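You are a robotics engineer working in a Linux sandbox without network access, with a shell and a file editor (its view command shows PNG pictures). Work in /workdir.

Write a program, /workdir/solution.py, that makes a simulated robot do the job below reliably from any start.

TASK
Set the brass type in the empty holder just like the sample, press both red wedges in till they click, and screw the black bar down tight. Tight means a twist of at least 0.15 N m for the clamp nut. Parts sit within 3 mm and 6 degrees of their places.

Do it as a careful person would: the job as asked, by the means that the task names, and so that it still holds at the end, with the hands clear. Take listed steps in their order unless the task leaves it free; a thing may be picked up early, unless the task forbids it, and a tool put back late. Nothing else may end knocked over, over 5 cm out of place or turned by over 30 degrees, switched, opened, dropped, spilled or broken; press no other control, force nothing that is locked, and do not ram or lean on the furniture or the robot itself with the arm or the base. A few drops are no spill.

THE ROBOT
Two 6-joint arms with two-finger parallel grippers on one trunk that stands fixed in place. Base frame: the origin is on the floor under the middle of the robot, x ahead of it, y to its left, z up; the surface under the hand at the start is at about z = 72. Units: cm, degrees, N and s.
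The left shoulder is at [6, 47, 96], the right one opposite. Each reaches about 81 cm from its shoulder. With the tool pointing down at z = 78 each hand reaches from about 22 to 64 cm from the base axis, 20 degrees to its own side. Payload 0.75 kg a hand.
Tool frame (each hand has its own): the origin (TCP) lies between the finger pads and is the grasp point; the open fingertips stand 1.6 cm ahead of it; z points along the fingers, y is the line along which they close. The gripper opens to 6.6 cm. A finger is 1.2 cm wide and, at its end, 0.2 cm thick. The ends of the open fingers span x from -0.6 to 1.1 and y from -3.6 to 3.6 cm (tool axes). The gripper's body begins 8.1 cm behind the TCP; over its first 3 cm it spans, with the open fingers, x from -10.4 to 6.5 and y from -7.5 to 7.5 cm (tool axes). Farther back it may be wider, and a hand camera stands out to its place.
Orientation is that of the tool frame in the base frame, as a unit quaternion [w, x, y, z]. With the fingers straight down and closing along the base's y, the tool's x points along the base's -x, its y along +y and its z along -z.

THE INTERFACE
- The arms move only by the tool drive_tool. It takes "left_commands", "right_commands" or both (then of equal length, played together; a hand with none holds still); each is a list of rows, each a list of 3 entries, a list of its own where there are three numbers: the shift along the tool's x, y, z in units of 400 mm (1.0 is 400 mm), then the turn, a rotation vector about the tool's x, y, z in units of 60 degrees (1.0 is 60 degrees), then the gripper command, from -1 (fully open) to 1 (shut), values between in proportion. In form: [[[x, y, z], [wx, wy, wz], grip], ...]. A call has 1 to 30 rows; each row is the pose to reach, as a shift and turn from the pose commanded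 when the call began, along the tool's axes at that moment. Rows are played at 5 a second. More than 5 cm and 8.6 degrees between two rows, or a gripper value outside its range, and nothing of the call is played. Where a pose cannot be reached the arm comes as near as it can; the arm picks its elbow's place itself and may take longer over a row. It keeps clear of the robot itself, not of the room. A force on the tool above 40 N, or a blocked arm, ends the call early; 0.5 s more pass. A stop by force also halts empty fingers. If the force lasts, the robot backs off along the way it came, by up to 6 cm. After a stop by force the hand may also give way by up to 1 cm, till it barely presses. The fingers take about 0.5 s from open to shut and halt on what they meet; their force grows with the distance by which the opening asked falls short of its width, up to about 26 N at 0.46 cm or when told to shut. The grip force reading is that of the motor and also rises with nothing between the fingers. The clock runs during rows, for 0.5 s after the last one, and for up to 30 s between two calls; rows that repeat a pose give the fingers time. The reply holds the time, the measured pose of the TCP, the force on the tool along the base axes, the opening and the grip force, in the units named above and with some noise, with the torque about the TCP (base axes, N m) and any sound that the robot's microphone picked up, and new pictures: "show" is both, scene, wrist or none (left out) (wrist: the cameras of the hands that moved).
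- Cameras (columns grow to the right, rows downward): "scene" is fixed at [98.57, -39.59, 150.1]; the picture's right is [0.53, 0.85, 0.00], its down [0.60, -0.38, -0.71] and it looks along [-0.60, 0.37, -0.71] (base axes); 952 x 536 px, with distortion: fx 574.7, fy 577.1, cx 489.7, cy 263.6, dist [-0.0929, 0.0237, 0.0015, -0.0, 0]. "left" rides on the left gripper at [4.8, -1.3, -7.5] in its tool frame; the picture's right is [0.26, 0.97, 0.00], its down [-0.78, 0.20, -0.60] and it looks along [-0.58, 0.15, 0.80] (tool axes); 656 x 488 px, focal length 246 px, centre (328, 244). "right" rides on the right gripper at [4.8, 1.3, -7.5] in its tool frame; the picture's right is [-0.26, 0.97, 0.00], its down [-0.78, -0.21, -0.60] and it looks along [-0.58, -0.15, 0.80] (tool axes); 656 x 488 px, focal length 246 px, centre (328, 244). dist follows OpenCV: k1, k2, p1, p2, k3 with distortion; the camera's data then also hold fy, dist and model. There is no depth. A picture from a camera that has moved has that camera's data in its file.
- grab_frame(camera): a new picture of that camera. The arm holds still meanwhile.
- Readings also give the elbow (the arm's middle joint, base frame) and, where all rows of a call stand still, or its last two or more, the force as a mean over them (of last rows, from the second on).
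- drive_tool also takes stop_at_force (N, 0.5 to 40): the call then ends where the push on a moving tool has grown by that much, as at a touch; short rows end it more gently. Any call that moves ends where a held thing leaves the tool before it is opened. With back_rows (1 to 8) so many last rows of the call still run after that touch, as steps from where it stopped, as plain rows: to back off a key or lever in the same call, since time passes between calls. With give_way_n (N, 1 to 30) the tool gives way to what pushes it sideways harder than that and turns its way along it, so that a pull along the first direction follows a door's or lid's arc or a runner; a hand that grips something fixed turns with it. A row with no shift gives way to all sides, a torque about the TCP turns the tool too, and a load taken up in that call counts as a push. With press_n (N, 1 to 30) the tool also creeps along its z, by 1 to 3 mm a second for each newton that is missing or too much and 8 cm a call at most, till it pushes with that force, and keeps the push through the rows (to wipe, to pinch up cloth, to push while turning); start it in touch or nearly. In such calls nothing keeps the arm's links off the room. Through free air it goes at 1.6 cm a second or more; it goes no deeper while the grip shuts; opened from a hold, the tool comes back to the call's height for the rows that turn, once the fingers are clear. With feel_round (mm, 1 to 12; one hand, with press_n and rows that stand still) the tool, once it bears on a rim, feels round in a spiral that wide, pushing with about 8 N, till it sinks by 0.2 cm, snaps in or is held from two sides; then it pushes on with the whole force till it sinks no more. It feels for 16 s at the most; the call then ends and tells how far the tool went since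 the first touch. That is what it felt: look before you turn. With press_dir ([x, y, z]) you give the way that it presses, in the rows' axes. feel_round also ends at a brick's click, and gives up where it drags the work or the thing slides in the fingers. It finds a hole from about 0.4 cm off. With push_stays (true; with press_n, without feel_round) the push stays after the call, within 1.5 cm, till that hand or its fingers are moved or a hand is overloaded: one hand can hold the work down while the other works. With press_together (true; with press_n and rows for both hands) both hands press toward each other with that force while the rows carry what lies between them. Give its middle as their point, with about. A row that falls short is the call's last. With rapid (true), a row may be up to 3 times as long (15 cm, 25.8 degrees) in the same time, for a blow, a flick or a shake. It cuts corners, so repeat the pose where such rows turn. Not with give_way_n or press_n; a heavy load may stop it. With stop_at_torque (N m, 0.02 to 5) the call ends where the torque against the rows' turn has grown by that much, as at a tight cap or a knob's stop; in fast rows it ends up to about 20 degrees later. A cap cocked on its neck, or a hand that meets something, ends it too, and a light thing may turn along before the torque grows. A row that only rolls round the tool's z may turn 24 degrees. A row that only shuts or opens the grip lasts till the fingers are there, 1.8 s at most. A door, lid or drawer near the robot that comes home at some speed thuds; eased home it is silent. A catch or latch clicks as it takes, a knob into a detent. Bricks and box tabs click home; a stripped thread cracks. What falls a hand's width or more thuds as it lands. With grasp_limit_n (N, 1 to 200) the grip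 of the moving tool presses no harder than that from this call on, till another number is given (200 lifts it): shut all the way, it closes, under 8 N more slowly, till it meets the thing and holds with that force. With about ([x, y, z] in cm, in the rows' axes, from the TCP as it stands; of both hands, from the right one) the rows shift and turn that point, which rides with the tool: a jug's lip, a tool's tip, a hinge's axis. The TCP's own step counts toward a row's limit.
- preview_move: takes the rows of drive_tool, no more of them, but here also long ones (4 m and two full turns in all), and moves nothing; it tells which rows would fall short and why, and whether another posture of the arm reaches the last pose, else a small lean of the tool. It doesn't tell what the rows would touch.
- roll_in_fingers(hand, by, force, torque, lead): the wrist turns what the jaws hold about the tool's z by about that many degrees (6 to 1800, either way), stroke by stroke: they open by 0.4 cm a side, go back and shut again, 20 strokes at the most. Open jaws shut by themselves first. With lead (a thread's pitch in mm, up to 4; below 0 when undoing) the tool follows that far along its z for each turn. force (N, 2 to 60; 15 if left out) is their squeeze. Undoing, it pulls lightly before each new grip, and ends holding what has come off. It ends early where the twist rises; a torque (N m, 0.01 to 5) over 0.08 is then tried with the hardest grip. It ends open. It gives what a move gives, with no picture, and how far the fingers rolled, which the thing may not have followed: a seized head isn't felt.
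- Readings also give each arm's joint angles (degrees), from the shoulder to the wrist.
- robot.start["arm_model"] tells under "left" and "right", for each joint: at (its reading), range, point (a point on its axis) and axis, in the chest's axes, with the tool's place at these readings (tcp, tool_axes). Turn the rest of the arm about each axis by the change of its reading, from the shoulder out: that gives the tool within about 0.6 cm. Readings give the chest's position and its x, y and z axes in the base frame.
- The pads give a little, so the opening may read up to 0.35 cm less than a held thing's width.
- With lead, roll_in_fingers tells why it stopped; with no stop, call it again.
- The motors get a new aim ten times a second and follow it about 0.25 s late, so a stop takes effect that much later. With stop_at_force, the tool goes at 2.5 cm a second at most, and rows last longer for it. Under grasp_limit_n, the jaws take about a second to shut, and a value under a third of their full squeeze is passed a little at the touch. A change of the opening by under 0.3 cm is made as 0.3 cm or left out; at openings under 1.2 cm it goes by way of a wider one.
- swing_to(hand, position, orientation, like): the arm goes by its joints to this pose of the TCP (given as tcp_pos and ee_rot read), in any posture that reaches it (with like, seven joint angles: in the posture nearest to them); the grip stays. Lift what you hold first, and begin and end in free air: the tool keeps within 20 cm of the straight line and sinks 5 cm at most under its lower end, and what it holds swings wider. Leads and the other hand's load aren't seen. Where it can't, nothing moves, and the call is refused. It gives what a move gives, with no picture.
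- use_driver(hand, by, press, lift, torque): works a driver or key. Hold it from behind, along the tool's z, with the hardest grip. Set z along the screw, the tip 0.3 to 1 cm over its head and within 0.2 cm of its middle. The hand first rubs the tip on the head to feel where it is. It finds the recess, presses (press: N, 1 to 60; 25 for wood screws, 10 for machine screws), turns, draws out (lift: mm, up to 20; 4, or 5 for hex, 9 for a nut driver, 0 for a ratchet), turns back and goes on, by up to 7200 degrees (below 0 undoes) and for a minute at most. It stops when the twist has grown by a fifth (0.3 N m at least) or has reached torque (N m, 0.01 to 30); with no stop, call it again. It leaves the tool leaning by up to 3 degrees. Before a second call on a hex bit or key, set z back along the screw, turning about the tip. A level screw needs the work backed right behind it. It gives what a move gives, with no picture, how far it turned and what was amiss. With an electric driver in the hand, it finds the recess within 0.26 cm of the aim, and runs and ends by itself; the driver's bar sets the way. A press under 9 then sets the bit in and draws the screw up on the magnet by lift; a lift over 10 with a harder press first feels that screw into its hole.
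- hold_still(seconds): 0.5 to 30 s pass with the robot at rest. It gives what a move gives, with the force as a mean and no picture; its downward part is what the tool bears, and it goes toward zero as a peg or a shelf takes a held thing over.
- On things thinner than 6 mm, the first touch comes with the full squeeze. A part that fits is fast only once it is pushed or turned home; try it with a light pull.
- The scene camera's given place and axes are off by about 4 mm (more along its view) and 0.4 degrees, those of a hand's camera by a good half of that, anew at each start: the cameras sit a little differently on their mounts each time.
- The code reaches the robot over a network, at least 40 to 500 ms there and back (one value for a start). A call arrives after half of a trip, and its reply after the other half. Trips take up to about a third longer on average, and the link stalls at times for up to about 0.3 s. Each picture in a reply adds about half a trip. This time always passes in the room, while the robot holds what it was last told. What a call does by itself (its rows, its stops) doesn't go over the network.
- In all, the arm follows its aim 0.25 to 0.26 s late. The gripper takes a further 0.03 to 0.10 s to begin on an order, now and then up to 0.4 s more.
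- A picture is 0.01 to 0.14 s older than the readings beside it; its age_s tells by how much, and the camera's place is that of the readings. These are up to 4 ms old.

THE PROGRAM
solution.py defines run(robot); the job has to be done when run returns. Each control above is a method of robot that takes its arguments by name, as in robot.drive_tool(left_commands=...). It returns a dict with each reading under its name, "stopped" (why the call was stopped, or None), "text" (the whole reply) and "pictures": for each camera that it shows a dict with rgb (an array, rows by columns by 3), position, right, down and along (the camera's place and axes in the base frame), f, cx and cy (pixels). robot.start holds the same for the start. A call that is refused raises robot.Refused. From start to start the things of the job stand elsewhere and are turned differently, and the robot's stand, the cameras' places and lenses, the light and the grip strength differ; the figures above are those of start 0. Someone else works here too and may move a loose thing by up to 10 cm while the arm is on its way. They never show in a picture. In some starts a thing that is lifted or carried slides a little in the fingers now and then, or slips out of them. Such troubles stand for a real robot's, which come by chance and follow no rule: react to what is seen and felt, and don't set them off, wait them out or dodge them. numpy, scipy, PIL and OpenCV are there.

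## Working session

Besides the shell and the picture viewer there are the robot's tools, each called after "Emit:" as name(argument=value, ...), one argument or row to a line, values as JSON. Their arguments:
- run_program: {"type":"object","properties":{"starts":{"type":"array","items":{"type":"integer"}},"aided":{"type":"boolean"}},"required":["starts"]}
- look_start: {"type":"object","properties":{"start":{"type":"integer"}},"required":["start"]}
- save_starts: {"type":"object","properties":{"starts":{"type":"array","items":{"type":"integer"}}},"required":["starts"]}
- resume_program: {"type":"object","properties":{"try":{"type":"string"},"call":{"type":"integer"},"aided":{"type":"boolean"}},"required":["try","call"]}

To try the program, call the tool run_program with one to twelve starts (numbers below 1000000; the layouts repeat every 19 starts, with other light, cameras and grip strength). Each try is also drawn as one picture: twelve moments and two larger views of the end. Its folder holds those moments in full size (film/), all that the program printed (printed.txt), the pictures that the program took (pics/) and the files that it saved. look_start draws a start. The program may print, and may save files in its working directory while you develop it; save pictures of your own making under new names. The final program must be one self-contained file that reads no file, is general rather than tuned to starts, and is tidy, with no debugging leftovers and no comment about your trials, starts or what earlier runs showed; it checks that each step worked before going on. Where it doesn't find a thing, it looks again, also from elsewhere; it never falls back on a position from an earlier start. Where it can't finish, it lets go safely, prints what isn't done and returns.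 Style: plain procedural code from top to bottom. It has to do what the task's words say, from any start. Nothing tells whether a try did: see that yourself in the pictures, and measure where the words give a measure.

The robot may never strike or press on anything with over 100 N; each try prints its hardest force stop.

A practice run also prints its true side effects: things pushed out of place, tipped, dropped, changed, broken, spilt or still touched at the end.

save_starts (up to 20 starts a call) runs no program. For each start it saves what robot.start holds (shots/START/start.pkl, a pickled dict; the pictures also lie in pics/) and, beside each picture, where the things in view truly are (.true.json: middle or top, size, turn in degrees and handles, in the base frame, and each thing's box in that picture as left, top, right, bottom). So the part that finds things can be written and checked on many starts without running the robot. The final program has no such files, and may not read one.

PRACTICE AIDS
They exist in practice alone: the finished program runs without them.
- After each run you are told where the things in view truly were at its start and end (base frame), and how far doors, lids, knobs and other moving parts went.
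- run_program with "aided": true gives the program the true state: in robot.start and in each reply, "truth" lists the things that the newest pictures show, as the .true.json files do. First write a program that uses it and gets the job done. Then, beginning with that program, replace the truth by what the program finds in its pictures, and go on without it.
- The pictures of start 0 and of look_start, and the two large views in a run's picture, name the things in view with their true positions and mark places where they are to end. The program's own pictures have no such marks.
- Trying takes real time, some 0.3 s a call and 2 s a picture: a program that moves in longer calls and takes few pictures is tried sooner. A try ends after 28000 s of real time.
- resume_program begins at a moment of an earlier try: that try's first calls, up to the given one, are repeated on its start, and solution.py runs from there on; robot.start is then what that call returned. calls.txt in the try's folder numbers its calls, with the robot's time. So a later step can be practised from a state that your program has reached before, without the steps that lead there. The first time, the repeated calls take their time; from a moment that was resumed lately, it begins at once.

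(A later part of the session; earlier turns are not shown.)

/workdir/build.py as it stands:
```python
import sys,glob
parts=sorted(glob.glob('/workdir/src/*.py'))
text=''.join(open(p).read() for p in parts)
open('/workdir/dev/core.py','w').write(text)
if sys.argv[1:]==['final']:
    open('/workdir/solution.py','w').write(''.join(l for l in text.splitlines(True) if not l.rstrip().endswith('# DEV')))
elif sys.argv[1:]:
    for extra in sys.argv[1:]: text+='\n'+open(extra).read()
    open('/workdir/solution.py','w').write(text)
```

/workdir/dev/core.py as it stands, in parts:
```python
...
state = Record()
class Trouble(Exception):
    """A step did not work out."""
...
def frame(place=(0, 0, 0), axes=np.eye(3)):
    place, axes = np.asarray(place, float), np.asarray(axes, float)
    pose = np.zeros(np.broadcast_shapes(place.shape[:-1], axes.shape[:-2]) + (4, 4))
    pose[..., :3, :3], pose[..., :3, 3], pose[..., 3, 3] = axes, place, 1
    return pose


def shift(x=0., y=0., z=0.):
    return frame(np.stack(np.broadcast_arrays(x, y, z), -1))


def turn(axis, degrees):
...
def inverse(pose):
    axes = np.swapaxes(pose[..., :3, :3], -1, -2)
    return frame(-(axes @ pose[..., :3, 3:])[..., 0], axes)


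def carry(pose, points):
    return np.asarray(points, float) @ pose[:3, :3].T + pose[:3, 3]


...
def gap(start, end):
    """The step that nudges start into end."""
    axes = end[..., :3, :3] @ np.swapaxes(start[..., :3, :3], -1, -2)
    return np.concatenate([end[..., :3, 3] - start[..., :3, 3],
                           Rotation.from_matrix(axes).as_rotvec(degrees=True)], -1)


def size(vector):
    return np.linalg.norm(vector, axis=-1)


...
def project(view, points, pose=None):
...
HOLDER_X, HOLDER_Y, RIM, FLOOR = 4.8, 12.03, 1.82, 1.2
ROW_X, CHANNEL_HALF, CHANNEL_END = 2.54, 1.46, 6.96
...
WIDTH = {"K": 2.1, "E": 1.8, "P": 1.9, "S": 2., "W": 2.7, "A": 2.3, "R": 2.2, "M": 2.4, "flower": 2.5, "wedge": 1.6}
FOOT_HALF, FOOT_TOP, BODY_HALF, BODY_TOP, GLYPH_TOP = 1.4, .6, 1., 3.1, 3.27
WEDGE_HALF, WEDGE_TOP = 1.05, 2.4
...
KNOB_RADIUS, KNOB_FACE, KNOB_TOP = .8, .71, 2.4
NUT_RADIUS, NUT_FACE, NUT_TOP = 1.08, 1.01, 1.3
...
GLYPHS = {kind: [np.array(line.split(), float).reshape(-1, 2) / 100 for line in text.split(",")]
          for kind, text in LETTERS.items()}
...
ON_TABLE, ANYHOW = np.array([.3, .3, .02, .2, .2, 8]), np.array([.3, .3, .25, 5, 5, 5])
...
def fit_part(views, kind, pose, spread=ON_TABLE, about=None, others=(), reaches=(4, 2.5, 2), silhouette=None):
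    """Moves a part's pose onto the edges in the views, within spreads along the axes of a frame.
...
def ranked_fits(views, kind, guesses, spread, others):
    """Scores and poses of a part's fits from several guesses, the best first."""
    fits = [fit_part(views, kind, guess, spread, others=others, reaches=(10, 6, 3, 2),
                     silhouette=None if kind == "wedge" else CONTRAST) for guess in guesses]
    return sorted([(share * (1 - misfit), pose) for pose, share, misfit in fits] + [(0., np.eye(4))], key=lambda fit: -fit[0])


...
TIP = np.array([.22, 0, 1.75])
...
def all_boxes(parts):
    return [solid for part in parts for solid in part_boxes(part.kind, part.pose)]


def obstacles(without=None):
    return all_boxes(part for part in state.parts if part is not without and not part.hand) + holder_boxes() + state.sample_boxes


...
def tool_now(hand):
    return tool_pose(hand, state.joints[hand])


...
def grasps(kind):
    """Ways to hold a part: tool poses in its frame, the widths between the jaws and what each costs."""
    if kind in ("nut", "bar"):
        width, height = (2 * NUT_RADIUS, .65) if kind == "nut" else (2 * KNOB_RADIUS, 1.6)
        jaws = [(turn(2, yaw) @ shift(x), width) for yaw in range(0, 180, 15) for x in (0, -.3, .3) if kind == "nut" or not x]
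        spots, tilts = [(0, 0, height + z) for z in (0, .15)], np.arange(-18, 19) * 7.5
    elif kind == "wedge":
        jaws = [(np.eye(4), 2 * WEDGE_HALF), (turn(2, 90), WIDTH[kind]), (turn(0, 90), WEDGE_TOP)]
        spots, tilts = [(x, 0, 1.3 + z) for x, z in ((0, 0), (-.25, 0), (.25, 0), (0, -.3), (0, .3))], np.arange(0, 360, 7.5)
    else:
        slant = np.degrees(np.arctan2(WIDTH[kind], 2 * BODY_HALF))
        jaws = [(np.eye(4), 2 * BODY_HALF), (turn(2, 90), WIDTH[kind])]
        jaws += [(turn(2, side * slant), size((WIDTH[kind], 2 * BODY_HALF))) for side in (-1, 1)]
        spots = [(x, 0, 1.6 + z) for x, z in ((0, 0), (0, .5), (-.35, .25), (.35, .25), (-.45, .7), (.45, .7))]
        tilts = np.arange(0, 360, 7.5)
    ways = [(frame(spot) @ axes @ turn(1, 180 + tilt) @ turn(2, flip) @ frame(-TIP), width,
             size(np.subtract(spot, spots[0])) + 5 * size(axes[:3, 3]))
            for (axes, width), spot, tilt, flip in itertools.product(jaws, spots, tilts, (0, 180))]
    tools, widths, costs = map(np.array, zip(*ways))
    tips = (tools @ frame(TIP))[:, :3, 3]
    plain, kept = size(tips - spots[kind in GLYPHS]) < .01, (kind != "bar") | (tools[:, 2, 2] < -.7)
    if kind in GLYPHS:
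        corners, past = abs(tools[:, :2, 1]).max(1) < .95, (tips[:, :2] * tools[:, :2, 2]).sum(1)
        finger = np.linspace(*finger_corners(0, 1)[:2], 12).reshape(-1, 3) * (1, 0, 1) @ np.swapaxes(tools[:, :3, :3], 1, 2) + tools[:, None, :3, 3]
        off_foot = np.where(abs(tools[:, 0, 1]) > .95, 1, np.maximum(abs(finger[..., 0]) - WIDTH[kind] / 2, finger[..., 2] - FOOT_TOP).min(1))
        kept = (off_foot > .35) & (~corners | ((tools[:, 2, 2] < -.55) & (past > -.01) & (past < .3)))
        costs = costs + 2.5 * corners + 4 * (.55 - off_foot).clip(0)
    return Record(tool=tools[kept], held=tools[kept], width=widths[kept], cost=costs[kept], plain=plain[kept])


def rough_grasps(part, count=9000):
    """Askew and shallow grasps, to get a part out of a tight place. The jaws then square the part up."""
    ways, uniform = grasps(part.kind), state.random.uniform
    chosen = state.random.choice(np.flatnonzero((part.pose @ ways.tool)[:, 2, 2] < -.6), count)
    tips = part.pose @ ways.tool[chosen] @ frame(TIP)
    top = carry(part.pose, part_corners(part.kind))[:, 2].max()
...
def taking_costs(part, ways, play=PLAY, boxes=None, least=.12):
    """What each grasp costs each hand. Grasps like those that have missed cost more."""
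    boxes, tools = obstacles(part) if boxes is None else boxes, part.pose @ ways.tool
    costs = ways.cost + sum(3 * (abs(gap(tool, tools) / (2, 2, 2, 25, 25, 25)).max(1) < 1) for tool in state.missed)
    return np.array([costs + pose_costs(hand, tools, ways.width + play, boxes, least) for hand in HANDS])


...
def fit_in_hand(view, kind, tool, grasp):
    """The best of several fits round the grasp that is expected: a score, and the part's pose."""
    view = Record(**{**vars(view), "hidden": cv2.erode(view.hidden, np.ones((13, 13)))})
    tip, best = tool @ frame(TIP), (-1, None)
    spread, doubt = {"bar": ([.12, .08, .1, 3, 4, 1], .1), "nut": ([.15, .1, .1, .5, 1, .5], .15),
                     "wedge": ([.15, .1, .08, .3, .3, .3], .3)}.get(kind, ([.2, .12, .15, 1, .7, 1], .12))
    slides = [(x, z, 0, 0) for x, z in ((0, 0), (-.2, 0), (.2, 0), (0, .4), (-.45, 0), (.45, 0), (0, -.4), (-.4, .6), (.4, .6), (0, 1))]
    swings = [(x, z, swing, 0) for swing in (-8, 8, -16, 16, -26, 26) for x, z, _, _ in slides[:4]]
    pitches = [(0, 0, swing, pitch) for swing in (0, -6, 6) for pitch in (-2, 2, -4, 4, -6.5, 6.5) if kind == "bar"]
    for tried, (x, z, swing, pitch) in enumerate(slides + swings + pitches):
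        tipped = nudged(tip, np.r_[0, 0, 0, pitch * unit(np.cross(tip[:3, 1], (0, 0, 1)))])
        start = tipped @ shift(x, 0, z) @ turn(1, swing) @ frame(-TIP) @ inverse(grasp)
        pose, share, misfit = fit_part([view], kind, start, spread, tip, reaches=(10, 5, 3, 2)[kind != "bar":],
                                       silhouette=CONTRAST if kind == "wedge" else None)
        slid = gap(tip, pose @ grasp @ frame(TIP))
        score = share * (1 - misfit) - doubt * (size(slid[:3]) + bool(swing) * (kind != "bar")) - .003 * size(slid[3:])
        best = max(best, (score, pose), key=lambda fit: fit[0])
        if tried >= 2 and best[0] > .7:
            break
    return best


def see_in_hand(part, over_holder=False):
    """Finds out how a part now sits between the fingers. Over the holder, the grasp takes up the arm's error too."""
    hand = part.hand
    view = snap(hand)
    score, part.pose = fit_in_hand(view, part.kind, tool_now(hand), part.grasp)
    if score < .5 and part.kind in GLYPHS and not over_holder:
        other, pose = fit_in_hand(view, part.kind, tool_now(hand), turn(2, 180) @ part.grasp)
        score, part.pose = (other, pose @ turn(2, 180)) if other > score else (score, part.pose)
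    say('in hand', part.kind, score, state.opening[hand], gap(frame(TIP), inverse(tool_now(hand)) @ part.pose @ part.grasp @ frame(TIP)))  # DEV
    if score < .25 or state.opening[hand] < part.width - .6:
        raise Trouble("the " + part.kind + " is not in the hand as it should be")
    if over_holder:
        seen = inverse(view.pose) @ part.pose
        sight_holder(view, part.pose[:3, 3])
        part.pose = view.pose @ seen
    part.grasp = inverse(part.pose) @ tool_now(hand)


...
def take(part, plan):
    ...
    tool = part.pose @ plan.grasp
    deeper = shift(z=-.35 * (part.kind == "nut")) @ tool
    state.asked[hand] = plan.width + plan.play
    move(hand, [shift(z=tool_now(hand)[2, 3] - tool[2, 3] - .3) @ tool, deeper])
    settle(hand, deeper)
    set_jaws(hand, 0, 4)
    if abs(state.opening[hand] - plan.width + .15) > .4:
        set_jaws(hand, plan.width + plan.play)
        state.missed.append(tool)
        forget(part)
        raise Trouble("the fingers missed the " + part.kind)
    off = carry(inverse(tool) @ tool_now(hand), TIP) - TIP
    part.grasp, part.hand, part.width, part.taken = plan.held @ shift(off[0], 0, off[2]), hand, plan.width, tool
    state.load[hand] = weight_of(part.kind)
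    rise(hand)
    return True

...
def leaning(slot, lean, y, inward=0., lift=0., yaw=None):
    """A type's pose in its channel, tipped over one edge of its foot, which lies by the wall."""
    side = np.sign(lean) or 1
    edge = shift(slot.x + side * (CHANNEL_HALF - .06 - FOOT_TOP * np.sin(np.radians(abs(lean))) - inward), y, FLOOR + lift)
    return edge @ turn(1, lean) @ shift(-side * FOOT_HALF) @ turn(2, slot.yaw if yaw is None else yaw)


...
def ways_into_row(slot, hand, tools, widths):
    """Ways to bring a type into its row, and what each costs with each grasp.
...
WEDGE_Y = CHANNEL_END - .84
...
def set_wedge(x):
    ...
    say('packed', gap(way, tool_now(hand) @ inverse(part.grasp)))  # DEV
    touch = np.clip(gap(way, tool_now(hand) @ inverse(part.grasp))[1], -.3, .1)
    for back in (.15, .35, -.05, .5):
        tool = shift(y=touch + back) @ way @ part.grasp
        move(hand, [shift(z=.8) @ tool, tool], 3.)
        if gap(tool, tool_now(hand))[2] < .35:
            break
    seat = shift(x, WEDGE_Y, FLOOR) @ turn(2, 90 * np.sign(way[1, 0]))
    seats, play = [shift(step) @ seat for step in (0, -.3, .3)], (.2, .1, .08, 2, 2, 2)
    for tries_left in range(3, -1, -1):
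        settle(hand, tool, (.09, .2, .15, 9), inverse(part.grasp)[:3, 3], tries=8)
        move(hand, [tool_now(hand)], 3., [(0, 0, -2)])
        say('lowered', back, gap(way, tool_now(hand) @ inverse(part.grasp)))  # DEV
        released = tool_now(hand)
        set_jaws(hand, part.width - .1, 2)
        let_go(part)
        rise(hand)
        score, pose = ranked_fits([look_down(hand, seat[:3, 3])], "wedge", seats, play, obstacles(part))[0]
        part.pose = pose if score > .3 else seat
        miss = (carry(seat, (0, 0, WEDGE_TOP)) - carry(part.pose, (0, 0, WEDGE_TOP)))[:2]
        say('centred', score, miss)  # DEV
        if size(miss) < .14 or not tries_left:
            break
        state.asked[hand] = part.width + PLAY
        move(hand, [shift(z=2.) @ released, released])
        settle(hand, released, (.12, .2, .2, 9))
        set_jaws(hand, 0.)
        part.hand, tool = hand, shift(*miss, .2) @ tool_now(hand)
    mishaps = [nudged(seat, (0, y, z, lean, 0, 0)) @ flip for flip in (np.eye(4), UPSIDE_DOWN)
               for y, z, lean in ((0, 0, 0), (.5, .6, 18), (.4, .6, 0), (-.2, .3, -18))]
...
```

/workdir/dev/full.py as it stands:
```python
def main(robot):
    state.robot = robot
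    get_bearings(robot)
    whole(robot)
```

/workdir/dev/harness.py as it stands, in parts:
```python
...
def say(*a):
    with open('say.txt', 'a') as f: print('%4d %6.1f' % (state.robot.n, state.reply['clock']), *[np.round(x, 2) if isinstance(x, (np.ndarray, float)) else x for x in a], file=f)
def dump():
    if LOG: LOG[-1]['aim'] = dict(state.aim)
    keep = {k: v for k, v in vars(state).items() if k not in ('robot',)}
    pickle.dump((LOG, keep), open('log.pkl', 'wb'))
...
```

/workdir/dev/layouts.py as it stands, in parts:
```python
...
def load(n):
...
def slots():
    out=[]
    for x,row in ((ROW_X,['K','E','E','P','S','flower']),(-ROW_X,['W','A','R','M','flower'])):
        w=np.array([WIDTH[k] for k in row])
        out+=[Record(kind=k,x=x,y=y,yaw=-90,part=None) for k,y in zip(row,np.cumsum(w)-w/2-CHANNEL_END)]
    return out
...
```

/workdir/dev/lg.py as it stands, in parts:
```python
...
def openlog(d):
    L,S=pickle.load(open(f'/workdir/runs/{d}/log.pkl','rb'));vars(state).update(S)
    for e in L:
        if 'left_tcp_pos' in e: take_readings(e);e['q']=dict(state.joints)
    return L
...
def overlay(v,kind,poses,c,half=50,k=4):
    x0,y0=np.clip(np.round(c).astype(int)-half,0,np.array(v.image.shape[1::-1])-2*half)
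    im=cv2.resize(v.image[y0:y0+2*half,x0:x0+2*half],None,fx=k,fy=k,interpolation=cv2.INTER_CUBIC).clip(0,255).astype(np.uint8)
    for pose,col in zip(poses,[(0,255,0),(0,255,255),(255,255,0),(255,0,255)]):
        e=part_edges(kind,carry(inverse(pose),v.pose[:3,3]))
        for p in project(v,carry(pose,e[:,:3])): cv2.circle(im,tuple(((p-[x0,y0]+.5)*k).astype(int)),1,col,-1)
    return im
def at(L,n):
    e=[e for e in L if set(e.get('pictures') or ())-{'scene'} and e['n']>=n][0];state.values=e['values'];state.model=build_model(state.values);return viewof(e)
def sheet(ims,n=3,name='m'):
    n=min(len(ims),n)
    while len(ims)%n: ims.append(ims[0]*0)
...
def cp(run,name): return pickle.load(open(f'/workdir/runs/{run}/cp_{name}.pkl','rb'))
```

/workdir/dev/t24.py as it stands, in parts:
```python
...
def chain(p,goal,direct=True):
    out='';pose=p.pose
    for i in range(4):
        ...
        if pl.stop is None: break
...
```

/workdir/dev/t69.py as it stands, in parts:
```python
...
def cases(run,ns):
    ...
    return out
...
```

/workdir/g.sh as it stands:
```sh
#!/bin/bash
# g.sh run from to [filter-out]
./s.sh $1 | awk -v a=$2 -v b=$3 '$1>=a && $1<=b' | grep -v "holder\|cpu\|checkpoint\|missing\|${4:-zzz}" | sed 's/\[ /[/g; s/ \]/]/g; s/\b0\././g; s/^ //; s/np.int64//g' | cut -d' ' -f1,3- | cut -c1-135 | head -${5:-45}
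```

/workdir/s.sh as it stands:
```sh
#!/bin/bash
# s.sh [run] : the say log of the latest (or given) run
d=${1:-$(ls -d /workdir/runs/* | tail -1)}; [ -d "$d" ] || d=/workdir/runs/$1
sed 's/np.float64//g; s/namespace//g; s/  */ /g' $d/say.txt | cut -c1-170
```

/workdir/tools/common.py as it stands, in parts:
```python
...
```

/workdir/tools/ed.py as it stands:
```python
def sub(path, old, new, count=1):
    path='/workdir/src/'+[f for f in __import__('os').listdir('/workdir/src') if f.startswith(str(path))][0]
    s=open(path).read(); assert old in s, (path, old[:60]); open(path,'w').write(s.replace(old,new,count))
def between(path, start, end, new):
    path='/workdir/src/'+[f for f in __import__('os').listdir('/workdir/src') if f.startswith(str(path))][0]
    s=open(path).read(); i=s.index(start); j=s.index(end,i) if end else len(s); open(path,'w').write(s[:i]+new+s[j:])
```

View /workdir/v/m.png

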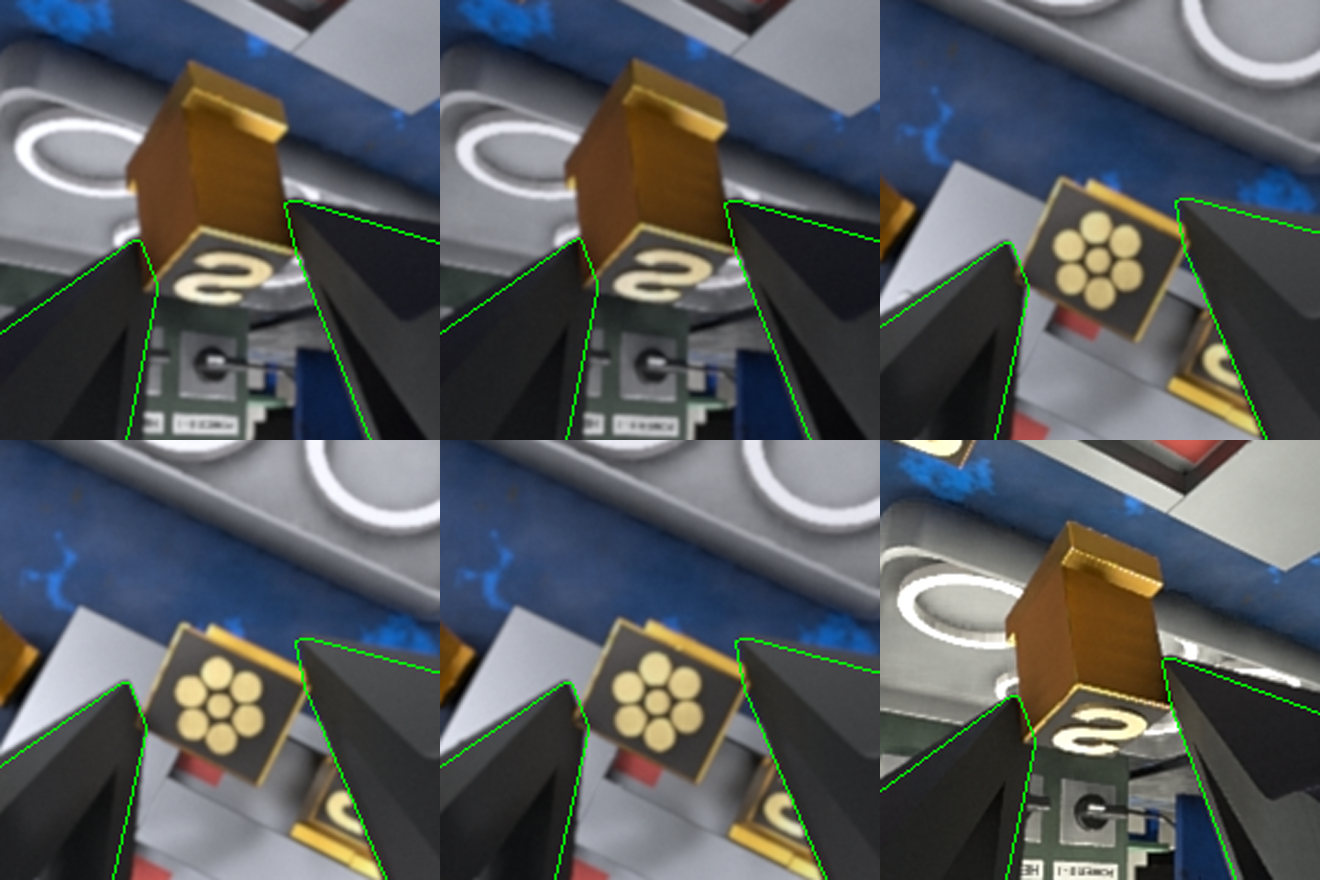

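```bash
cd /workdir; cat > dev/t70.py <<'E'
from lg import *
import functools
core.say=lambda *a:None
ims=[];cases=[]
for run,step,k,n in (('038_start32','s7',5,236),('038_start32','s7',5,253),('038_start32','s6',4,183),('038_start32','s6',4,199),('038_start28','s6',4,169)):
    L=openlog(run); vars(state).update(cp(run,step)); slot=state.slots[k]
    v=at(L,n); tool=tool_now(v.hand); ways=grasps(slot.kind)
    ok=np.flatnonzero(abs(ways.width-v.opening-.1)<.15)
    P=tool@inverse(ways.tool[ok])
    # the grasp nearest to the planned way
    best=None
    for i in ok:
        p=tool@inverse(ways.tool[i])
        if p[2,2]>.93 and abs(p[1,0])>.97 and (slot.kind=='flower' or p[1,0]<0):
            pose,share,mis=fit_part([v],slot.kind,p,[.2,.2,.2,3,3,6],tool@frame(TIP),reaches=(10,5,3,2))
            if best is None or share*(1-mis)>best[0]: best=(share*(1-mis),i,pose,p)
    sc,i,pose,p=best
    s2,p2=fit_in_hand(v,slot.kind,tool,ways.tool[i])
    print(run,n,'free %.2f'%sc,gap(frame(TIP),inverse(tool)@pose@ways.tool[i]@frame(TIP)),'own',gap(np.eye(4),inverse(p)@pose)[3:],'now %.2f'%s2)
    ims.append(overlay(v,slot.kind,[pose,p2],np.array([328,190]),70,3))
    cases.append((v,slot.kind,tool,ways.tool[i]))
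sheet(ims,3); pickle.dump(cases,open('/workdir/dev/inhand.pkl','wb'))
E
cd dev; python t70.py
```

```text
038_start32 236 free 0.83 [-0.11 -0.32  0.12 -0.77 -1.2  -0.26] own [-0.44 -1.37 -0.16] now 0.18
038_start32 253 free 0.76 [-0.44 -0.23  0.34 -0.47 -1.34 -0.49] own [0.63 1.35 0.19] now 0.59
038_start32 183 free 0.64 [ 0.07  0.32 -0.01 -1.   -0.4  -0.86] own [-0.02  0.59  1.24] now 0.53
038_start32 199 free 0.55 [ 0.1   0.29  0.03 -1.26  0.11  0.2 ] own [-0.92  0.76  0.46] now 0.35
038_start28 169 free 0.76 [ 0.04  0.3   0.15 -0.32  0.18 -0.34] own [-0.2  -0.05  0.45] now 0.70
```

View /workdir/v/m.png

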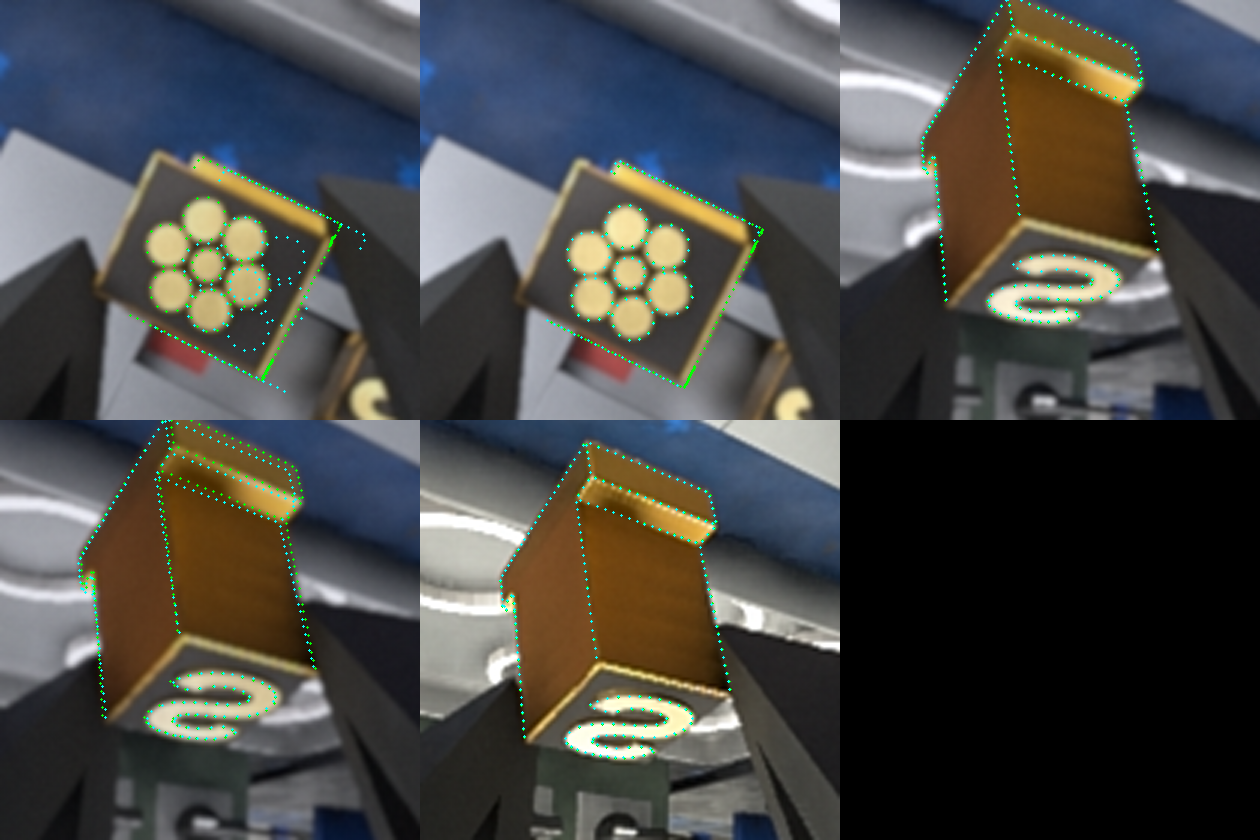

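```bash
cd /workdir/tools; python - <<'E'
from ed import *
between(70,'''    if kind in ("nut", "bar"):
        width, height''','''    if kind in GLYPHS:
        corners, past''','''    tilts = np.arange(0, 360, 7.5)
    if kind == "nut":
        height, spots = .65, list(itertools.product((0, -.3, .3), (0, .15)))
        jaws, tilts = [(turn(2, yaw), 2 * NUT_RADIUS) for yaw in range(0, 180, 15)], np.arange(-18, 19) * 7.5
    elif kind == "bar":
        height, spots = 1.6, [(0, 0), (0, .15)]
        jaws, tilts = [(turn(2, yaw), 2 * KNOB_RADIUS) for yaw in range(0, 180, 15)], np.arange(-6, 7) * 7.5
    elif kind == "wedge":
        height, spots = WEDGE_TOP / 2, [(0, .1), (-.25, .1), (.25, .1), (0, -.2), (0, .4)]
        jaws = [(np.eye(4), 2 * WEDGE_HALF), (turn(2, 90), WIDTH[kind]), (turn(0, 90), WEDGE_TOP)]
    else:
        height, spots = 1.6, [(0, 0), (0, .5), (-.3, .25), (.3, .25), (-.4, .7), (.4, .7)]
        slant = np.degrees(np.arctan2(WIDTH[kind], 2 * BODY_HALF))
        jaws = [(np.eye(4), 2 * BODY_HALF), (turn(2, 90), WIDTH[kind])]
        jaws += [(turn(2, side * slant), size((WIDTH[kind], 2 * BODY_HALF))) for side in (-1, 1)]
    ways = [(shift(z=height) @ axes @ shift(x, 0, z) @ turn(1, 180 + tilt) @ turn(2, flip) @ frame(-TIP), width,
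             size(np.subtract((x, z), spots[0])) + 5 * abs(x) * (kind == "nut"), (x, z) == spots[kind in GLYPHS])
            for (axes, width), (x, z), tilt, flip in itertools.product(jaws, spots, tilts, (0, 180))]
    tools, widths, costs, plain = map(np.array, zip(*ways))
    tips, kept = (tools @ frame(TIP))[:, :3, 3], np.ones(len(tools), bool)
''')
sub(70,'''    costs = ways.cost + sum(3 * (abs(gap(tool, tools) / (2, 2, 2, 25, 25, 25)).max(1) < 1) for tool in state.missed)
''','''    costs = ways.cost + sum(3 * (size(gap(grasp, ways.tool)[:, 3:]) < 20) for kind, grasp in state.missed if kind == part.kind)
''')
sub(70,'''state.missed.append(tool)''','''state.missed.append((part.kind, plan.grasp))''')
sub(70,'''        raise Trouble("the " + part.kind + " is not in the hand''','''        state.missed.append((part.kind, part.grasp))
        raise Trouble("the " + part.kind + " is not in the hand''')
sub(70,'''    pitches = [(0, 0, swing, pitch) for swing in (0, -6, 6) for pitch in (-2, 2, -4, 4, -6.5, 6.5) if kind == "bar"]
    for tried, (x, z, swing, pitch) in enumerate(slides + swings + pitches):
''','''    pitches = [(0, 0, swing, pitch) for swing in (0, -6, 6) for pitch in (-2, 2, -4, 4, -6.5, 6.5) if kind == "bar"]
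    for tried, (y, (x, z, swing, pitch)) in enumerate(itertools.product((0, -.25, .25), slides + swings + pitches)):
''')
sub(70,'''tipped @ shift(x, 0, z) @ turn(1, swing)''','''tipped @ shift(x, y, z) @ turn(1, swing)''')
sub(70,'''        if tried >= 2 and best[0] > .7:''','''        if tried >= 2 and best[0] > (.35 if y else .7):''')
E
cd ..; python build.py; cat dev/t36.py | head -40; ./g.sh 038_start22 20 60 "settled"; ./g.sh 038_start33 430 560 "settled" | grep -v "plan\|in hand\|way"
```

```text
from t24 import *
for n in map(int,sys.argv[1:]):
    load(n);line='%2d'%n;state.slots=slots();fill()
    for x in (ROW_X,-ROW_X):
        p=min((p for p in state.parts if p.kind=='wedge' and not p.placed),key=lambda p:taking_costs(p,grasps('wedge')).min())
        c,pl=chain(p,lambda h,t,w:ways_for_wedge(x,h,t,w)[1].min(0));line+=' W:'+c;p.hand=pl.hand
        ways,costs=ways_for_wedge(x,pl.hand,pl.grasp[None],np.array([pl.width]));w=ways[costs.argmin()];p.hand=None
        line+='[lean%d q%.0f]'%(np.degrees(np.arcsin(w[0,2])),joints_for(pl.hand,w@pl.grasp)[1])
        p.placed=True;p.pose=shift(x,WEDGE_Y,FLOOR)@turn(2,90);t0=time.time()
        h,t=poke_pose(p,carry(p.pose,(0,0,WEDGE_TOP)))
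        line+='{%s t%d q%.1f %.0fs}'%(h[0],np.degrees(np.arccos(-t[2,2])),joints_for(h,t)[1],time.time()-t0) if h else '{X}'
    p=loose_parts('bar')[0];c,pl=chain(p,lambda h,t,w:ways_onto_studs('bar',0,h,t,w)[1].min(0));line+=' B:'+c+'[%.1f]'%abs(pl.grasp[1,1]);p.placed=True;p.pose=shift(z=BAR_SEAT)@turn(2,90)
    for y in (-STUD_Y,STUD_Y):
        p=min(loose_parts('nut'),key=lambda p:taking_costs(p,grasps('nut')).min())
        c,pl=chain(p,lambda h,t,w:ways_onto_studs('nut',y,h,t,w)[1].min(0));line+=' N:'+c;p.placed=True;p.pose=shift(0,y,3.48)
        h,st=plan_stroke(p);line+='{%s %d}'%(h[0],7.5*(len(st)-1))
    print(line,flush=True)
32 stray P [11.5 42.75 2.] .18 [12.48 40.77 1.79 -97.47 -7.37 -3.24] .22
34 STEP 1 making room
34 STEP 2 setting the K
34 plan K right 2.62 [-10.28 -.47 -. .01 -.07 -32.43] tilt 7.44 w 2.0 False
42 in hand K .64 1.94 [-.1 .01 .15 -.87 .36 -.16]
42 way 0 (yaw=(-90.0), lean=-24, start=(-5.3100000000000005), rest=(-9), short=0) inf
43 TROUBLE a pose is out of reach
51 rows in doubt
51 plan K right 1.75 [-12.94 -1.91 . . . -75.] tilt 22.5 w 2.0 False
58 in hand K .76 1.94 [.02 -.06 -.01 -.24 .41 .73]
58 way 2 (yaw=(-90.0), lean=-16, start=(-5.3100000000000005), rest=(-5), short=0) 1.44
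60 down [-.05 .04 .04 -.13 -.01 .08] 1.94 63.73
436 inspected bar .25 [.15 -.03 .07] .85 [-.1 -. 1.3 6.8 .8 1.]
438 inspected bar .24 [.16 -.02 .1] .88 [-.1 -. 1.3 6.8 .9 1.]
440 inspected bar .21 [.01 -.02 .15] .8 [-.1 -. 1.3 6.8 .8 1.]
440 high end [-.24 10.12 4.36]
440 shove options 869
440 finger left 1.41 tilt 52.5 [-30.34 49.4 84.69 -98.16 24. 146.57]
446 shoved [.29 .25 .13]
451 inspected bar .79 [-. .04 .02] .65 [-.1 .1 .2 .7 .9 .3]
451 STEP 16 screwing a nut down
459 first [. -10.2 4.5] askew 75.06 [40.28 55.48 55.76 -19.22 52.93 -129.74]
471 holes [-. .02 -.52]
475 stroke right 14 22.5
481 turned 97.5 .0 True 2.05 [.17 -10.3 4.04] [.18 -.08 .03]
485 turned 97.5 97.5 True 2.05 [.04 -10.26 4.04] [.04 -.04 .06]
489 turned 97.5 195.0 True 2.09 [.06 -10.26 4.04] [.24 -.06 .02]
494 turned 97.5 292.5 True 2.08 [.08 -10.26 3.89] [.01 -.04 .06]
498 turned 97.5 390.0 True 2.04 [.03 -10.23 3.98] [.04 -.08 .07]
504 turned 97.5 487.5 True 2.06 [.03 -10.24 3.8] [.06 -.06 .08]
508 turned 97.5 585.0 True 2.08 [.07 -10.23 3.99] [.17 -.05 .06]
513 turned 97.5 682.5 True 2.06 [.06 -10.26 3.8] [.13 -.12 .05]
517 turned 97.5 780.0 True 2.04 [.1 -10.27 3.91] [-.01 .07 -.01]
522 turned 97.5 877.5 True 2.08 [.04 -10.27 3.71] [.23 -.01 .07]
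526 turned 97.5 975.0 True 2.09 [.08 -10.26 3.87] [-.01 .01 .04]
530 turned 97.5 1072.5 True 2.05 [.06 -10.23 3.79] [.16 -.01 .06]
536 turned 97.5 1170.0 True 2.06 [.12 -10.28 3.7] [.17 -.03 .05]
540 turned 97.5 1267.5 True 2.07 [.09 -10.22 3.81] [.18 -.05 .04]
544 turned 97.5 1365.0 True 2.08 [-.02 -10.25 3.72] [.15 -.03 .04]
551 turned 97.5 1462.5 True 2.05 [.14 -10.29 3.62] [.16 -.03 .02]
555 turned 97.5 1560.0 True 2.05 [.06 -10.25 3.76] [.16 -.04 .08]
559 turned 97.5 1657.5 True 2.09 [.05 -10.23 3.69] [.24 -.09 .09]
```

```bash
cd /workdir; for s in 33 22 28 11 15; do echo == $s; ./s.sh 038_start$s | grep "centred\|lowered\|press .*snap\|inspected wedge" | cut -c1-90 | sed 's/\b0\././g' | cut -d' ' -f2,4-; done; cd dev; (timeout 500 python t36.py 3 9 13 18 14 16 > /tmp/t36.txt; cat /tmp/t36.txt | cut -c1-420)
```

```text
== 33
343 lowered .15 [ .03 .02 .01 .15 -.2 -.19]
348 centred .57 [.08 .09]
360 press 18 [-.19 .04 -.2 ] [ 5.98 -.79] 59.57 snap
391 lowered .15 [-.13 .02 -.29 .47 -.26 -.15]
396 centred .69 [.06 .01]
405 press 15 [-.01 .2 -.16] [ 1.75 -2.11] 58.84 snap
== 22
391 lowered -.05 [-.02 -.2 .04 .47 -.39 -.24]
396 centred .92 [.02 .1 ]
406 press 15 [-.18 .19 -.21] [ 1.67 -.71] 62.55 snap
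433 lowered .15 [ .01 .04 -.07 -.17 -.13 .08]
438 centred .72 [-. -.]
447 press 15 [-.14 .14 -.14] [ 3.06 -1.93] 59.58 snap
== 28
389 lowered .15 [ . .04 -.15 -.12 -.3 .1 ]
394 centred .41 [-.04 .02]
404 press 15 [-.11 .14 -.08] [ 2.33 -1.04] 61.78 snap
434 lowered .15 [-.23 .02 -.22 .43 -.12 -.62]
439 centred .44 [ .36 -.06]
452 lowered .15 [ .16 -.13 .02 .17 -.18 -.91]
457 centred .54 [-.02 . ]
466 press 15 [-.11 .2 -.17] [ 3.28 -2.88] 59.18 snap
== 11
269 lowered .15 [-.34 .06 -.13 .18 .3 .08]
274 centred .56 [.33 .02]
279 lowered .15 [-.08 .17 .14 .24 .23 -.31]
284 centred .65 [.02 .04]
294 press 18 [-.08 .14 -.23] [ 2.27 -3.09] 50.75 snap
335 lowered .15 [-.1 .02 -.13 -.02 -.23 .21]
340 centred .65 [.03 .03]
350 press 18 [-.05 .2 -.22] [ 1.93 -4.94] 44.42 snap
== 15
225 lowered .15 [-.1 .11 -.01 .16 -.31 -.22]
230 centred .49 [ .27 -. ]
241 lowered .15 [ .1 .2 .06 .58 -.66 -.59]
246 centred .58 [ .01 -.01]
257 press 21 [-.15 .15 -.31] [ 5.48 -5.57] 53.07 snap
284 lowered .15 [ .08 -.3 .11 -.33 -.3 .18]
289 centred .6 [. .]
299 press 21 [-.11 .07 -.25] [ 4.93 -4.88] 45.25 snapTraceback (most recent call last):
  File "/workdir/dev/t36.py", line 3, in <module>
    load(n);line='%2d'%n;state.slots=slots();fill()
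    ~~~~^^^
  File "/workdir/dev/layouts.py", line 15, in load
    _, state.sample = spot_holder(state.scene, np.eye(4), True)
    ^^^^^^^^^^^^^^^
ValueError: too many values to unpack (expected 2)
```

```bash
cd /workdir; sed -i 's/_, state.sample = spot_holder/state.sample = spot_holder/' dev/layouts.py; grep -n "last_seen\|missed" dev/layouts.py; ./s.sh 038_start33 | awk '$1>=336 && $1<=362' | cut -c1-110 | sed 's/\b0\././g'; cat > dev/t71.py <<'E'
from lg import *
L=openlog('038_start33'); core.say=lambda *a:None
state.parts=[p for p in state.parts if p.kind in GLYPHS]
ims=[]
for n in (348,351,384,396,436,451):
    v=at(L,n)
    pose,share,_=fit_part([v],'holder',np.eye(4),np.array([.25,.25,.2,.4,.4,.4]),frame((ROW_X,6,3)),all_boxes(state.parts),(12,7,4,2)); v.pose=inverse(pose)@v.pose
    seat=shift(ROW_X,WEDGE_Y,FLOOR)@turn(2,90)
    sc,p=ranked_fits([v],'wedge',[seat],ANYHOW*[1,1,.5,.6,.6,1],obstacles())[0]
    print(n,sc,gap(seat,p))
    ims.append(overlay(v,'wedge',[],project(v,carry(seat,(0,0,2))),45,4))
sheet(ims,3)
E
cd dev; python t71.py
```

```text
 339 707.4 in hand wedge .51 2.01 [-.05 -.04 -.02 -.06 -.15 -.07]
 339 707.4 holder 1.0 [-.01 -.01 -.02 .04 .22 -.09]
 339 707.4 way 9 [ 2.4 6.12 1.72 -14.13 -14.13 89.19] 4.75
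 341 711.7 packed [-.06 -.18 1.08 .14 .25 -.04]
 342 713.1 settled 0 [ .07 -.01 .09 .06]
 343 714.4 lowered .15 [ .03 .02 .01 .15 -.2 -.19]
 348 721.8 holder .99 [-.02 -.01 -.06 -.02 .25 -.08]
 348 721.8 centred .57 [.08 .09]
 348 721.8 finger left 1.01 tilt 37.5 [-34.84 59.61 55.23 -14.15 29.68 -25.59]
 351 728.0 holder .94 [-.02 -.01 .03 .1 .11 .12]
 355 734.0 settled 2 [ .03 -.02 .24 .19]
 356 735.6 press 3 [-.22 .03 -.18] [. .] 59.53 
 357 737.2 press 7 [-.22 .02 -.2 ] [ 1.51 -.23] 59.53 
 358 738.8 press 11 [-.21 .03 -.19] [ 3.02 -.34] 59.54 
 359 740.7 press 15 [-.21 .03 -.21] [ 4.52 -.58] 59.54 
 360 742.7 press 18 [-.19 .04 -.2 ] [ 5.98 -.79] 59.57 snap
 362 745.5 cpu 8.55
 362 745.5 checkpoint s14
 362 745.5 STEP 14 pressing a wedge in
 362 745.5 plan wedge left 7.31 [ 5.04 15.49 .8 -44.74 81.69 44.63] tilt 30.07 w 2.4 [-13. 4.8 .8 -69.28 69.
348 0.7188728527443587 [ 0.04 -0.36 -0.04 -6.87 -2.28  5.49]
351 0.26474574644967414 [-0.16  0.01  0.01 -3.56 -0.1  -3.42]
384 0.5551539190131529 [-0.06 -0.41 -0.05 -8.21  0.85  3.37]
396 0.5210716169484227 [-0.09  0.01 -0.02 -0.03  0.43  4.55]
436 0.310430846605804 [-0.21 -0.1  -0.08 -1.16  6.58  6.57]
451 0.7405884897616933 [-0.06 -0.06 -0.07 -0.7   0.41  4.74]
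```

View /workdir/v/m.png

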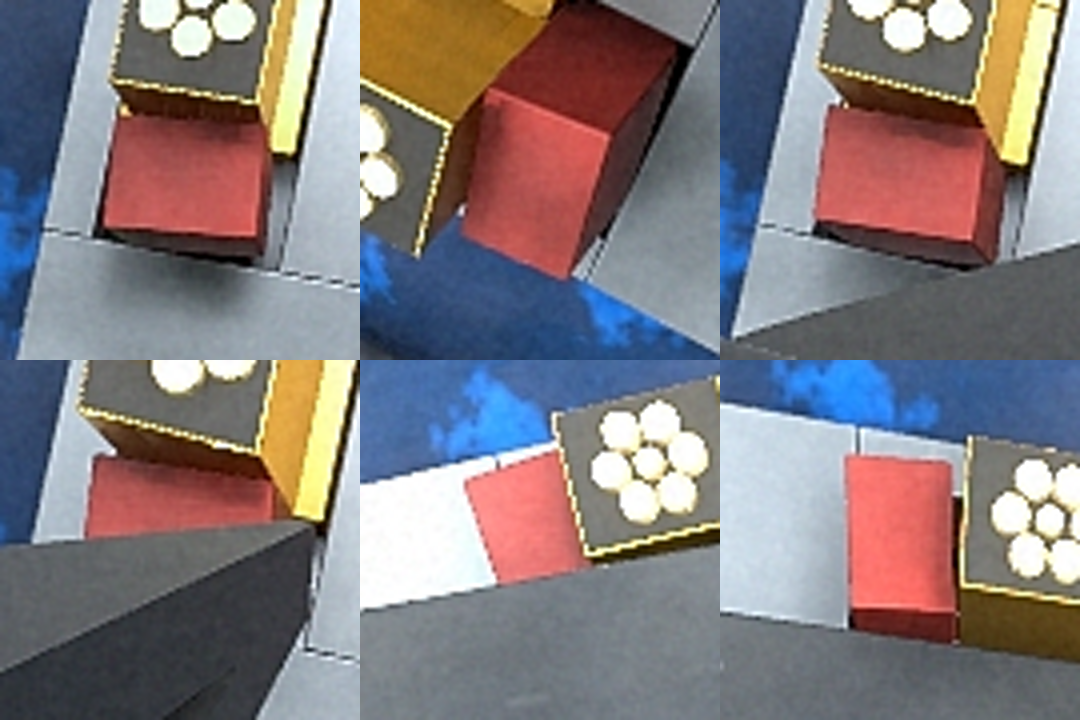

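```bash
cd /workdir; cat > dev/t72.py <<'E'
from lg import *
import glob,os
core.say=lambda *a:None
for d in sorted(glob.glob('/workdir/runs/038*')):
    run=os.path.basename(d)
    L=openlog(run); lines=open(f'/workdir/runs/{run}/say.txt').read().split('\n')
    state.parts=[p for p in state.parts if p.kind in GLYPHS]
    for i,l in enumerate(lines):
        if 'STEP 13' in l: x=ROW_X
        if 'STEP 14' in l: x=-ROW_X
        if 'centred' in l:
            n=int(l.split()[0]); v=at(L,n); 
            pose,share,_=fit_part([v],'holder',np.eye(4),np.array([.25,.25,.2,.4,.4,.4]),frame((x,6,3)),all_boxes(state.parts),(12,7,4,2)); v.pose=inverse(pose)@v.pose
            seat=shift(x,WEDGE_Y,FLOOR)@turn(2,90); out=''
            for sp in ((.2,.1,.08,2,2,2),(.2,.1,.08,2,2,4),(.2,.15,.08,1,1,4)):
                sc,p=ranked_fits([v],'wedge',[shift(d)@seat for d in (-.3,0,.3)],sp,obstacles())[0]
                out+=' | %.2f %s %.1f'%(sc,(carry(p,(0,0,WEDGE_TOP))-carry(seat,(0,0,WEDGE_TOP)))[:2],gap(seat,p)[5])
            print(run[9:],n,out)
E
cd dev; python t72.py;  (timeout 500 python t36.py 3 9 13 18 14 16 > /tmp/t36.txt; cat /tmp/t36.txt | cut -c1-420)
```

```text
11 274  | 0.71 [-0.33 -0.02] 0.6 | 0.70 [-0.33 -0.02] 0.7 | 0.34 [-0.33 -0.05] 0.2
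11 284  | 0.65 [-0.02 -0.04] 0.8 | 0.65 [-0.02 -0.04] 0.9 | 0.59 [-0.01 -0.01] 0.6
11 340  | 0.65 [-0.03 -0.03] 0.7 | 0.65 [-0.03 -0.03] 0.8 | 0.37 [-0.02 -0.04] 1.4
15 230  | 0.49 [-0.27  0.  ] -0.0 | 0.49 [-0.27  0.  ] 0.0 | 0.64 [-0.27  0.  ] 0.2
15 246  | 0.58 [-0.01  0.01] 0.1 | 0.58 [-0.01  0.01] 0.1 | 0.57 [-0.01  0.01] 0.2
15 289  | 0.58 [-0.01 -0.  ] 0.2 | 0.57 [-0.01 -0.  ] 0.3 | 0.46 [0.   0.01] 1.4
22 396  | 0.92 [-0.03 -0.11] -0.2 | 0.92 [-0.03 -0.11] -0.3 | 0.93 [-0.   -0.17] 0.2
22 438  | 0.72 [-0. -0.] 0.6 | 0.72 [ 0. -0.] 0.6 | 0.72 [ 0. -0.] 0.7
28 394  | 0.41 [ 0.04 -0.02] -1.8 | 0.41 [ 0.04 -0.02] -2.0 | 0.60 [0.04 0.  ] -0.6
28 439  | 0.43 [-0.36  0.06] 0.2 | 0.44 [-0.36  0.06] 0.2 | 0.43 [-0.36  0.06] 0.1
28 457  | 0.54 [ 0.02 -0.01] -0.3 | 0.54 [ 0.02 -0.01] -0.5 | 0.52 [ 0.01 -0.01] -0.2
33 348  | 0.55 [-0.08 -0.09] 4.6 | 0.61 [-0.08 -0.08] 5.2 | 0.35 [-0.08 -0.1 ] 4.9
33 396  | 0.69 [-0.06 -0.01] 1.5 | 0.70 [-0.06 -0.01] 1.6 | 0.34 [-0.05 -0.03] 0.6Traceback (most recent call last):
  File "/workdir/dev/t36.py", line 5, in <module>
    p=min((p for p in state.parts if p.kind=='wedge' and not p.placed),key=lambda p:taking_costs(p,grasps('wedge')).min())
  File "/workdir/dev/t36.py", line 5, in <lambda>
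    p=min((p for p in state.parts if p.kind=='wedge' and not p.placed),key=lambda p:taking_costs(p,grasps('wedge')).min())
                                                                                    ~~~~~~~~~~~~^^^^^^^^^^^^^^^^^^^
  File "/workdir/dev/core.py", line 1416, in taking_costs
    costs = ways.cost + sum(3 * (size(gap(grasp, ways.tool)[:, 3:]) < 20) for kind, grasp in state.missed if kind == part.kind)
                                                                                             ^^^^^^^^^^^^
AttributeError: 'types.SimpleNamespace' object has no attribute 'missed'
```

```bash
cd /workdir/tools; python - <<'E'
from ed import *
sub(80,"(.2, .1, .08, 2, 2, 2)","(.2, .1, .08, 2, 2, 4)")
sub(80,"        if size(miss) < .14 or not tries_left:","        if size(miss) < .14 and abs(gap(part.pose, seat)[5]) < 3 or not tries_left:")
sub(80,"say('centred', score, miss)","say('centred', score, miss, gap(part.pose, seat)[5])")
E
cd ..; python build.py; sed -i 's/state.sample = spot_holder/state.missed=[]; state.sample = spot_holder/' dev/layouts.py; cd dev; (timeout 550 python t36.py 3 9 13 > /tmp/t36a.txt & timeout 550 python t36.py 18 14 16 > /tmp/t36b.txt; wait; cat /tmp/t36[ab].txt | cut -c1-420); sed -n 1,40p t24.py
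```

```text
 3 W:l11>l8[lean-24 q64]{l t45 q61.5 0s} W:l8>l4[lean-6 q64]{l t29 q59.9 0s} B:r2[0.0] N:r1{r 135} N:r9{l 67}
 9 W:l13>l10[lean-29 q66]{l t52 q64.3 0s} W:l9>l5[lean-12 q64]{l t37 q59.9 0s} B:r2[0.9] N:r2{r 135} N:r10>l3{l 67}
13 W:l13>l9[lean-24 q65]{l t52 q61.7 0s} W:l9>l5[lean-6 q65]{l t37 q58.9 0s} B:r2[0.9] N:r1{r 135} N:r6>l2{l 60}
18 W:r14>l10[lean-29 q65]{l t52 q63.7 0s} W:l8[lean-12 q63]{l t37 q60.2 0s} B:r2[0.9] N:r1{r 135} N:r7>l3{l 67}
14 W:l10>l6[lean-12 q66]{l t37 q59.1 0s} W:l7>l3[lean0 q63]{l t22 q58.4 0s} B:r6[1.0] N:r2{r 97} N:l2{l 105}
16 W:l7[lean-18 q62]{l t37 q59.6 0s} W:r6>l3[lean0 q63]{l t22 q58.8 0s} B:r4[0.9] N:r2{r 105} N:r6>l2{l 105}
from layouts import *
core.say=lambda *a:None
def chain(p,goal,direct=True):
    out='';pose=p.pose
    for i in range(4):
        t0=time.time();pl=plan_grasp(p,goal,direct);direct=True
        out+='%s%.0f%s%s%s>'%(pl.hand[0],pl.cost,'R'*(pl.play<1),'D'*int(p.kind in GLYPHS and abs(pl.grasp[:2,1]).max()<.95),'(%.0fs)'%(time.time()-t0)*(time.time()-t0>8))
        if pl.stop is None: break
        p.pose=pl.stop
    return out[:-1],pl
if __name__=='__main__':
  for n in map(int,sys.argv[1:]):
    load(n);line='%2d %s'%(n,nudged(state.site,state.values[:6])[:2,3].round(1));state.slots=slots()
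    for s in state.slots[:6]:
        p=next(p for p in state.parts if p.kind==s.kind and not p.placed)
        c,pl=chain(p,lambda h,t,w:ways_into_row(s,h,t,w)[1].min(0));line+=' '+s.kind[0]+':'+c;p.hand=pl.hand
        ways,costs=ways_into_row(s,pl.hand,pl.grasp[None],np.array([pl.width]));w=ways[costs.argmin()];p.hand=None
        line+='[%d,%d,%.1f q%.0f]'%(w.lean,w.rest,w.short,joints_for(pl.hand,leaning(s,w.rest,s.y+w.short,yaw=w.yaw)@pl.grasp)[1])
        p.placed=True;s.part=p
        if w.short:
            p.pose=leaning(s,0,s.y+w.short);t0=time.time()
            h,t=shove_pose(p,-90,w.short)
            if h:
                i=abs(state.debug[2]-t).sum((1,2)).argmin()
                line+='{%s h%.1f s%.1f q%.0f %.0fs}'%(h[0],state.debug[0][i],state.debug[1][i],joints_for(h,t)[1],time.time()-t0)
            else: line+='{X}'
        p.pose=leaning(s,0,s.y)
    print(line,flush=True)
```

```bash
cd /workdir/dev; cat > t73.py <<'E'
from t24 import *
for n in map(int,sys.argv[1:]):
    load(n);line='%2d'%n;state.slots=slots()
    for s in state.slots:
        p=min((p for p in state.parts if p.kind==s.kind and not p.placed),key=lambda p:taking_costs(p,grasps(p.kind)).min())
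        c,pl=chain(p,lambda h,t,w:ways_into_row(s,h,t,w)[1].min(0));line+=' '+s.kind[0]+':'+c
        p.placed=True;s.part=p;p.pose=leaning(s,0,s.y)
    print(line,flush=True)
E
(timeout 570 python t73.py 3 9 13 > /tmp/t36a.txt & timeout 570 python t73.py 18 14 16 > /tmp/t36b.txt; wait; cat /tmp/t36[ab].txt | cut -c1-420)
```

```text
 3 K:r7D E:l7>r4 E:r8>r4 P:l9>r5 S:l14>r11D f:l9D W:l4>r1 A:l6>r2 R:l6>r2 M:l8 f:l4
 9 K:l6>r2 E:l8>r4 E:l9>r6 P:l13>r10D S:l14>r11D f:l16>r12D W:l5>r1 A:l6>r2 R:r3 M:r4 f:l8D
13 K:l7>r3 E:l8>r4 E:l9>r5 P:l13>r9 S:l14>r11D f:l12D W:l5>r1 A:l8>r3 R:l6>r3 M:l10>r4 f:r3
18 K:l6>r2 E:l8>r4 E:l9>r5 P:l17>r10D S:l20D>r11D f:l16>r12D W:r1 A:l6>r2 R:l6>r3 M:l7>r3 f:l9D
14 K:l7>r4 E:r11D E:r11D P:l11D S:l13>l9D f:l8D W:l5>r1 A:l7>r3 R:l4 M:l3 f:l2
16 K:l7>r3 E:l14>r11D E:r20R>r11D P:l10D S:l9D f:l8D W:l5>r1 A:l6>r3 R:r3 M:l3 f:l3
```

```bash
cd /workdir; python build.py dev/harness.py dev/full.py
```

```text
(no output)
```

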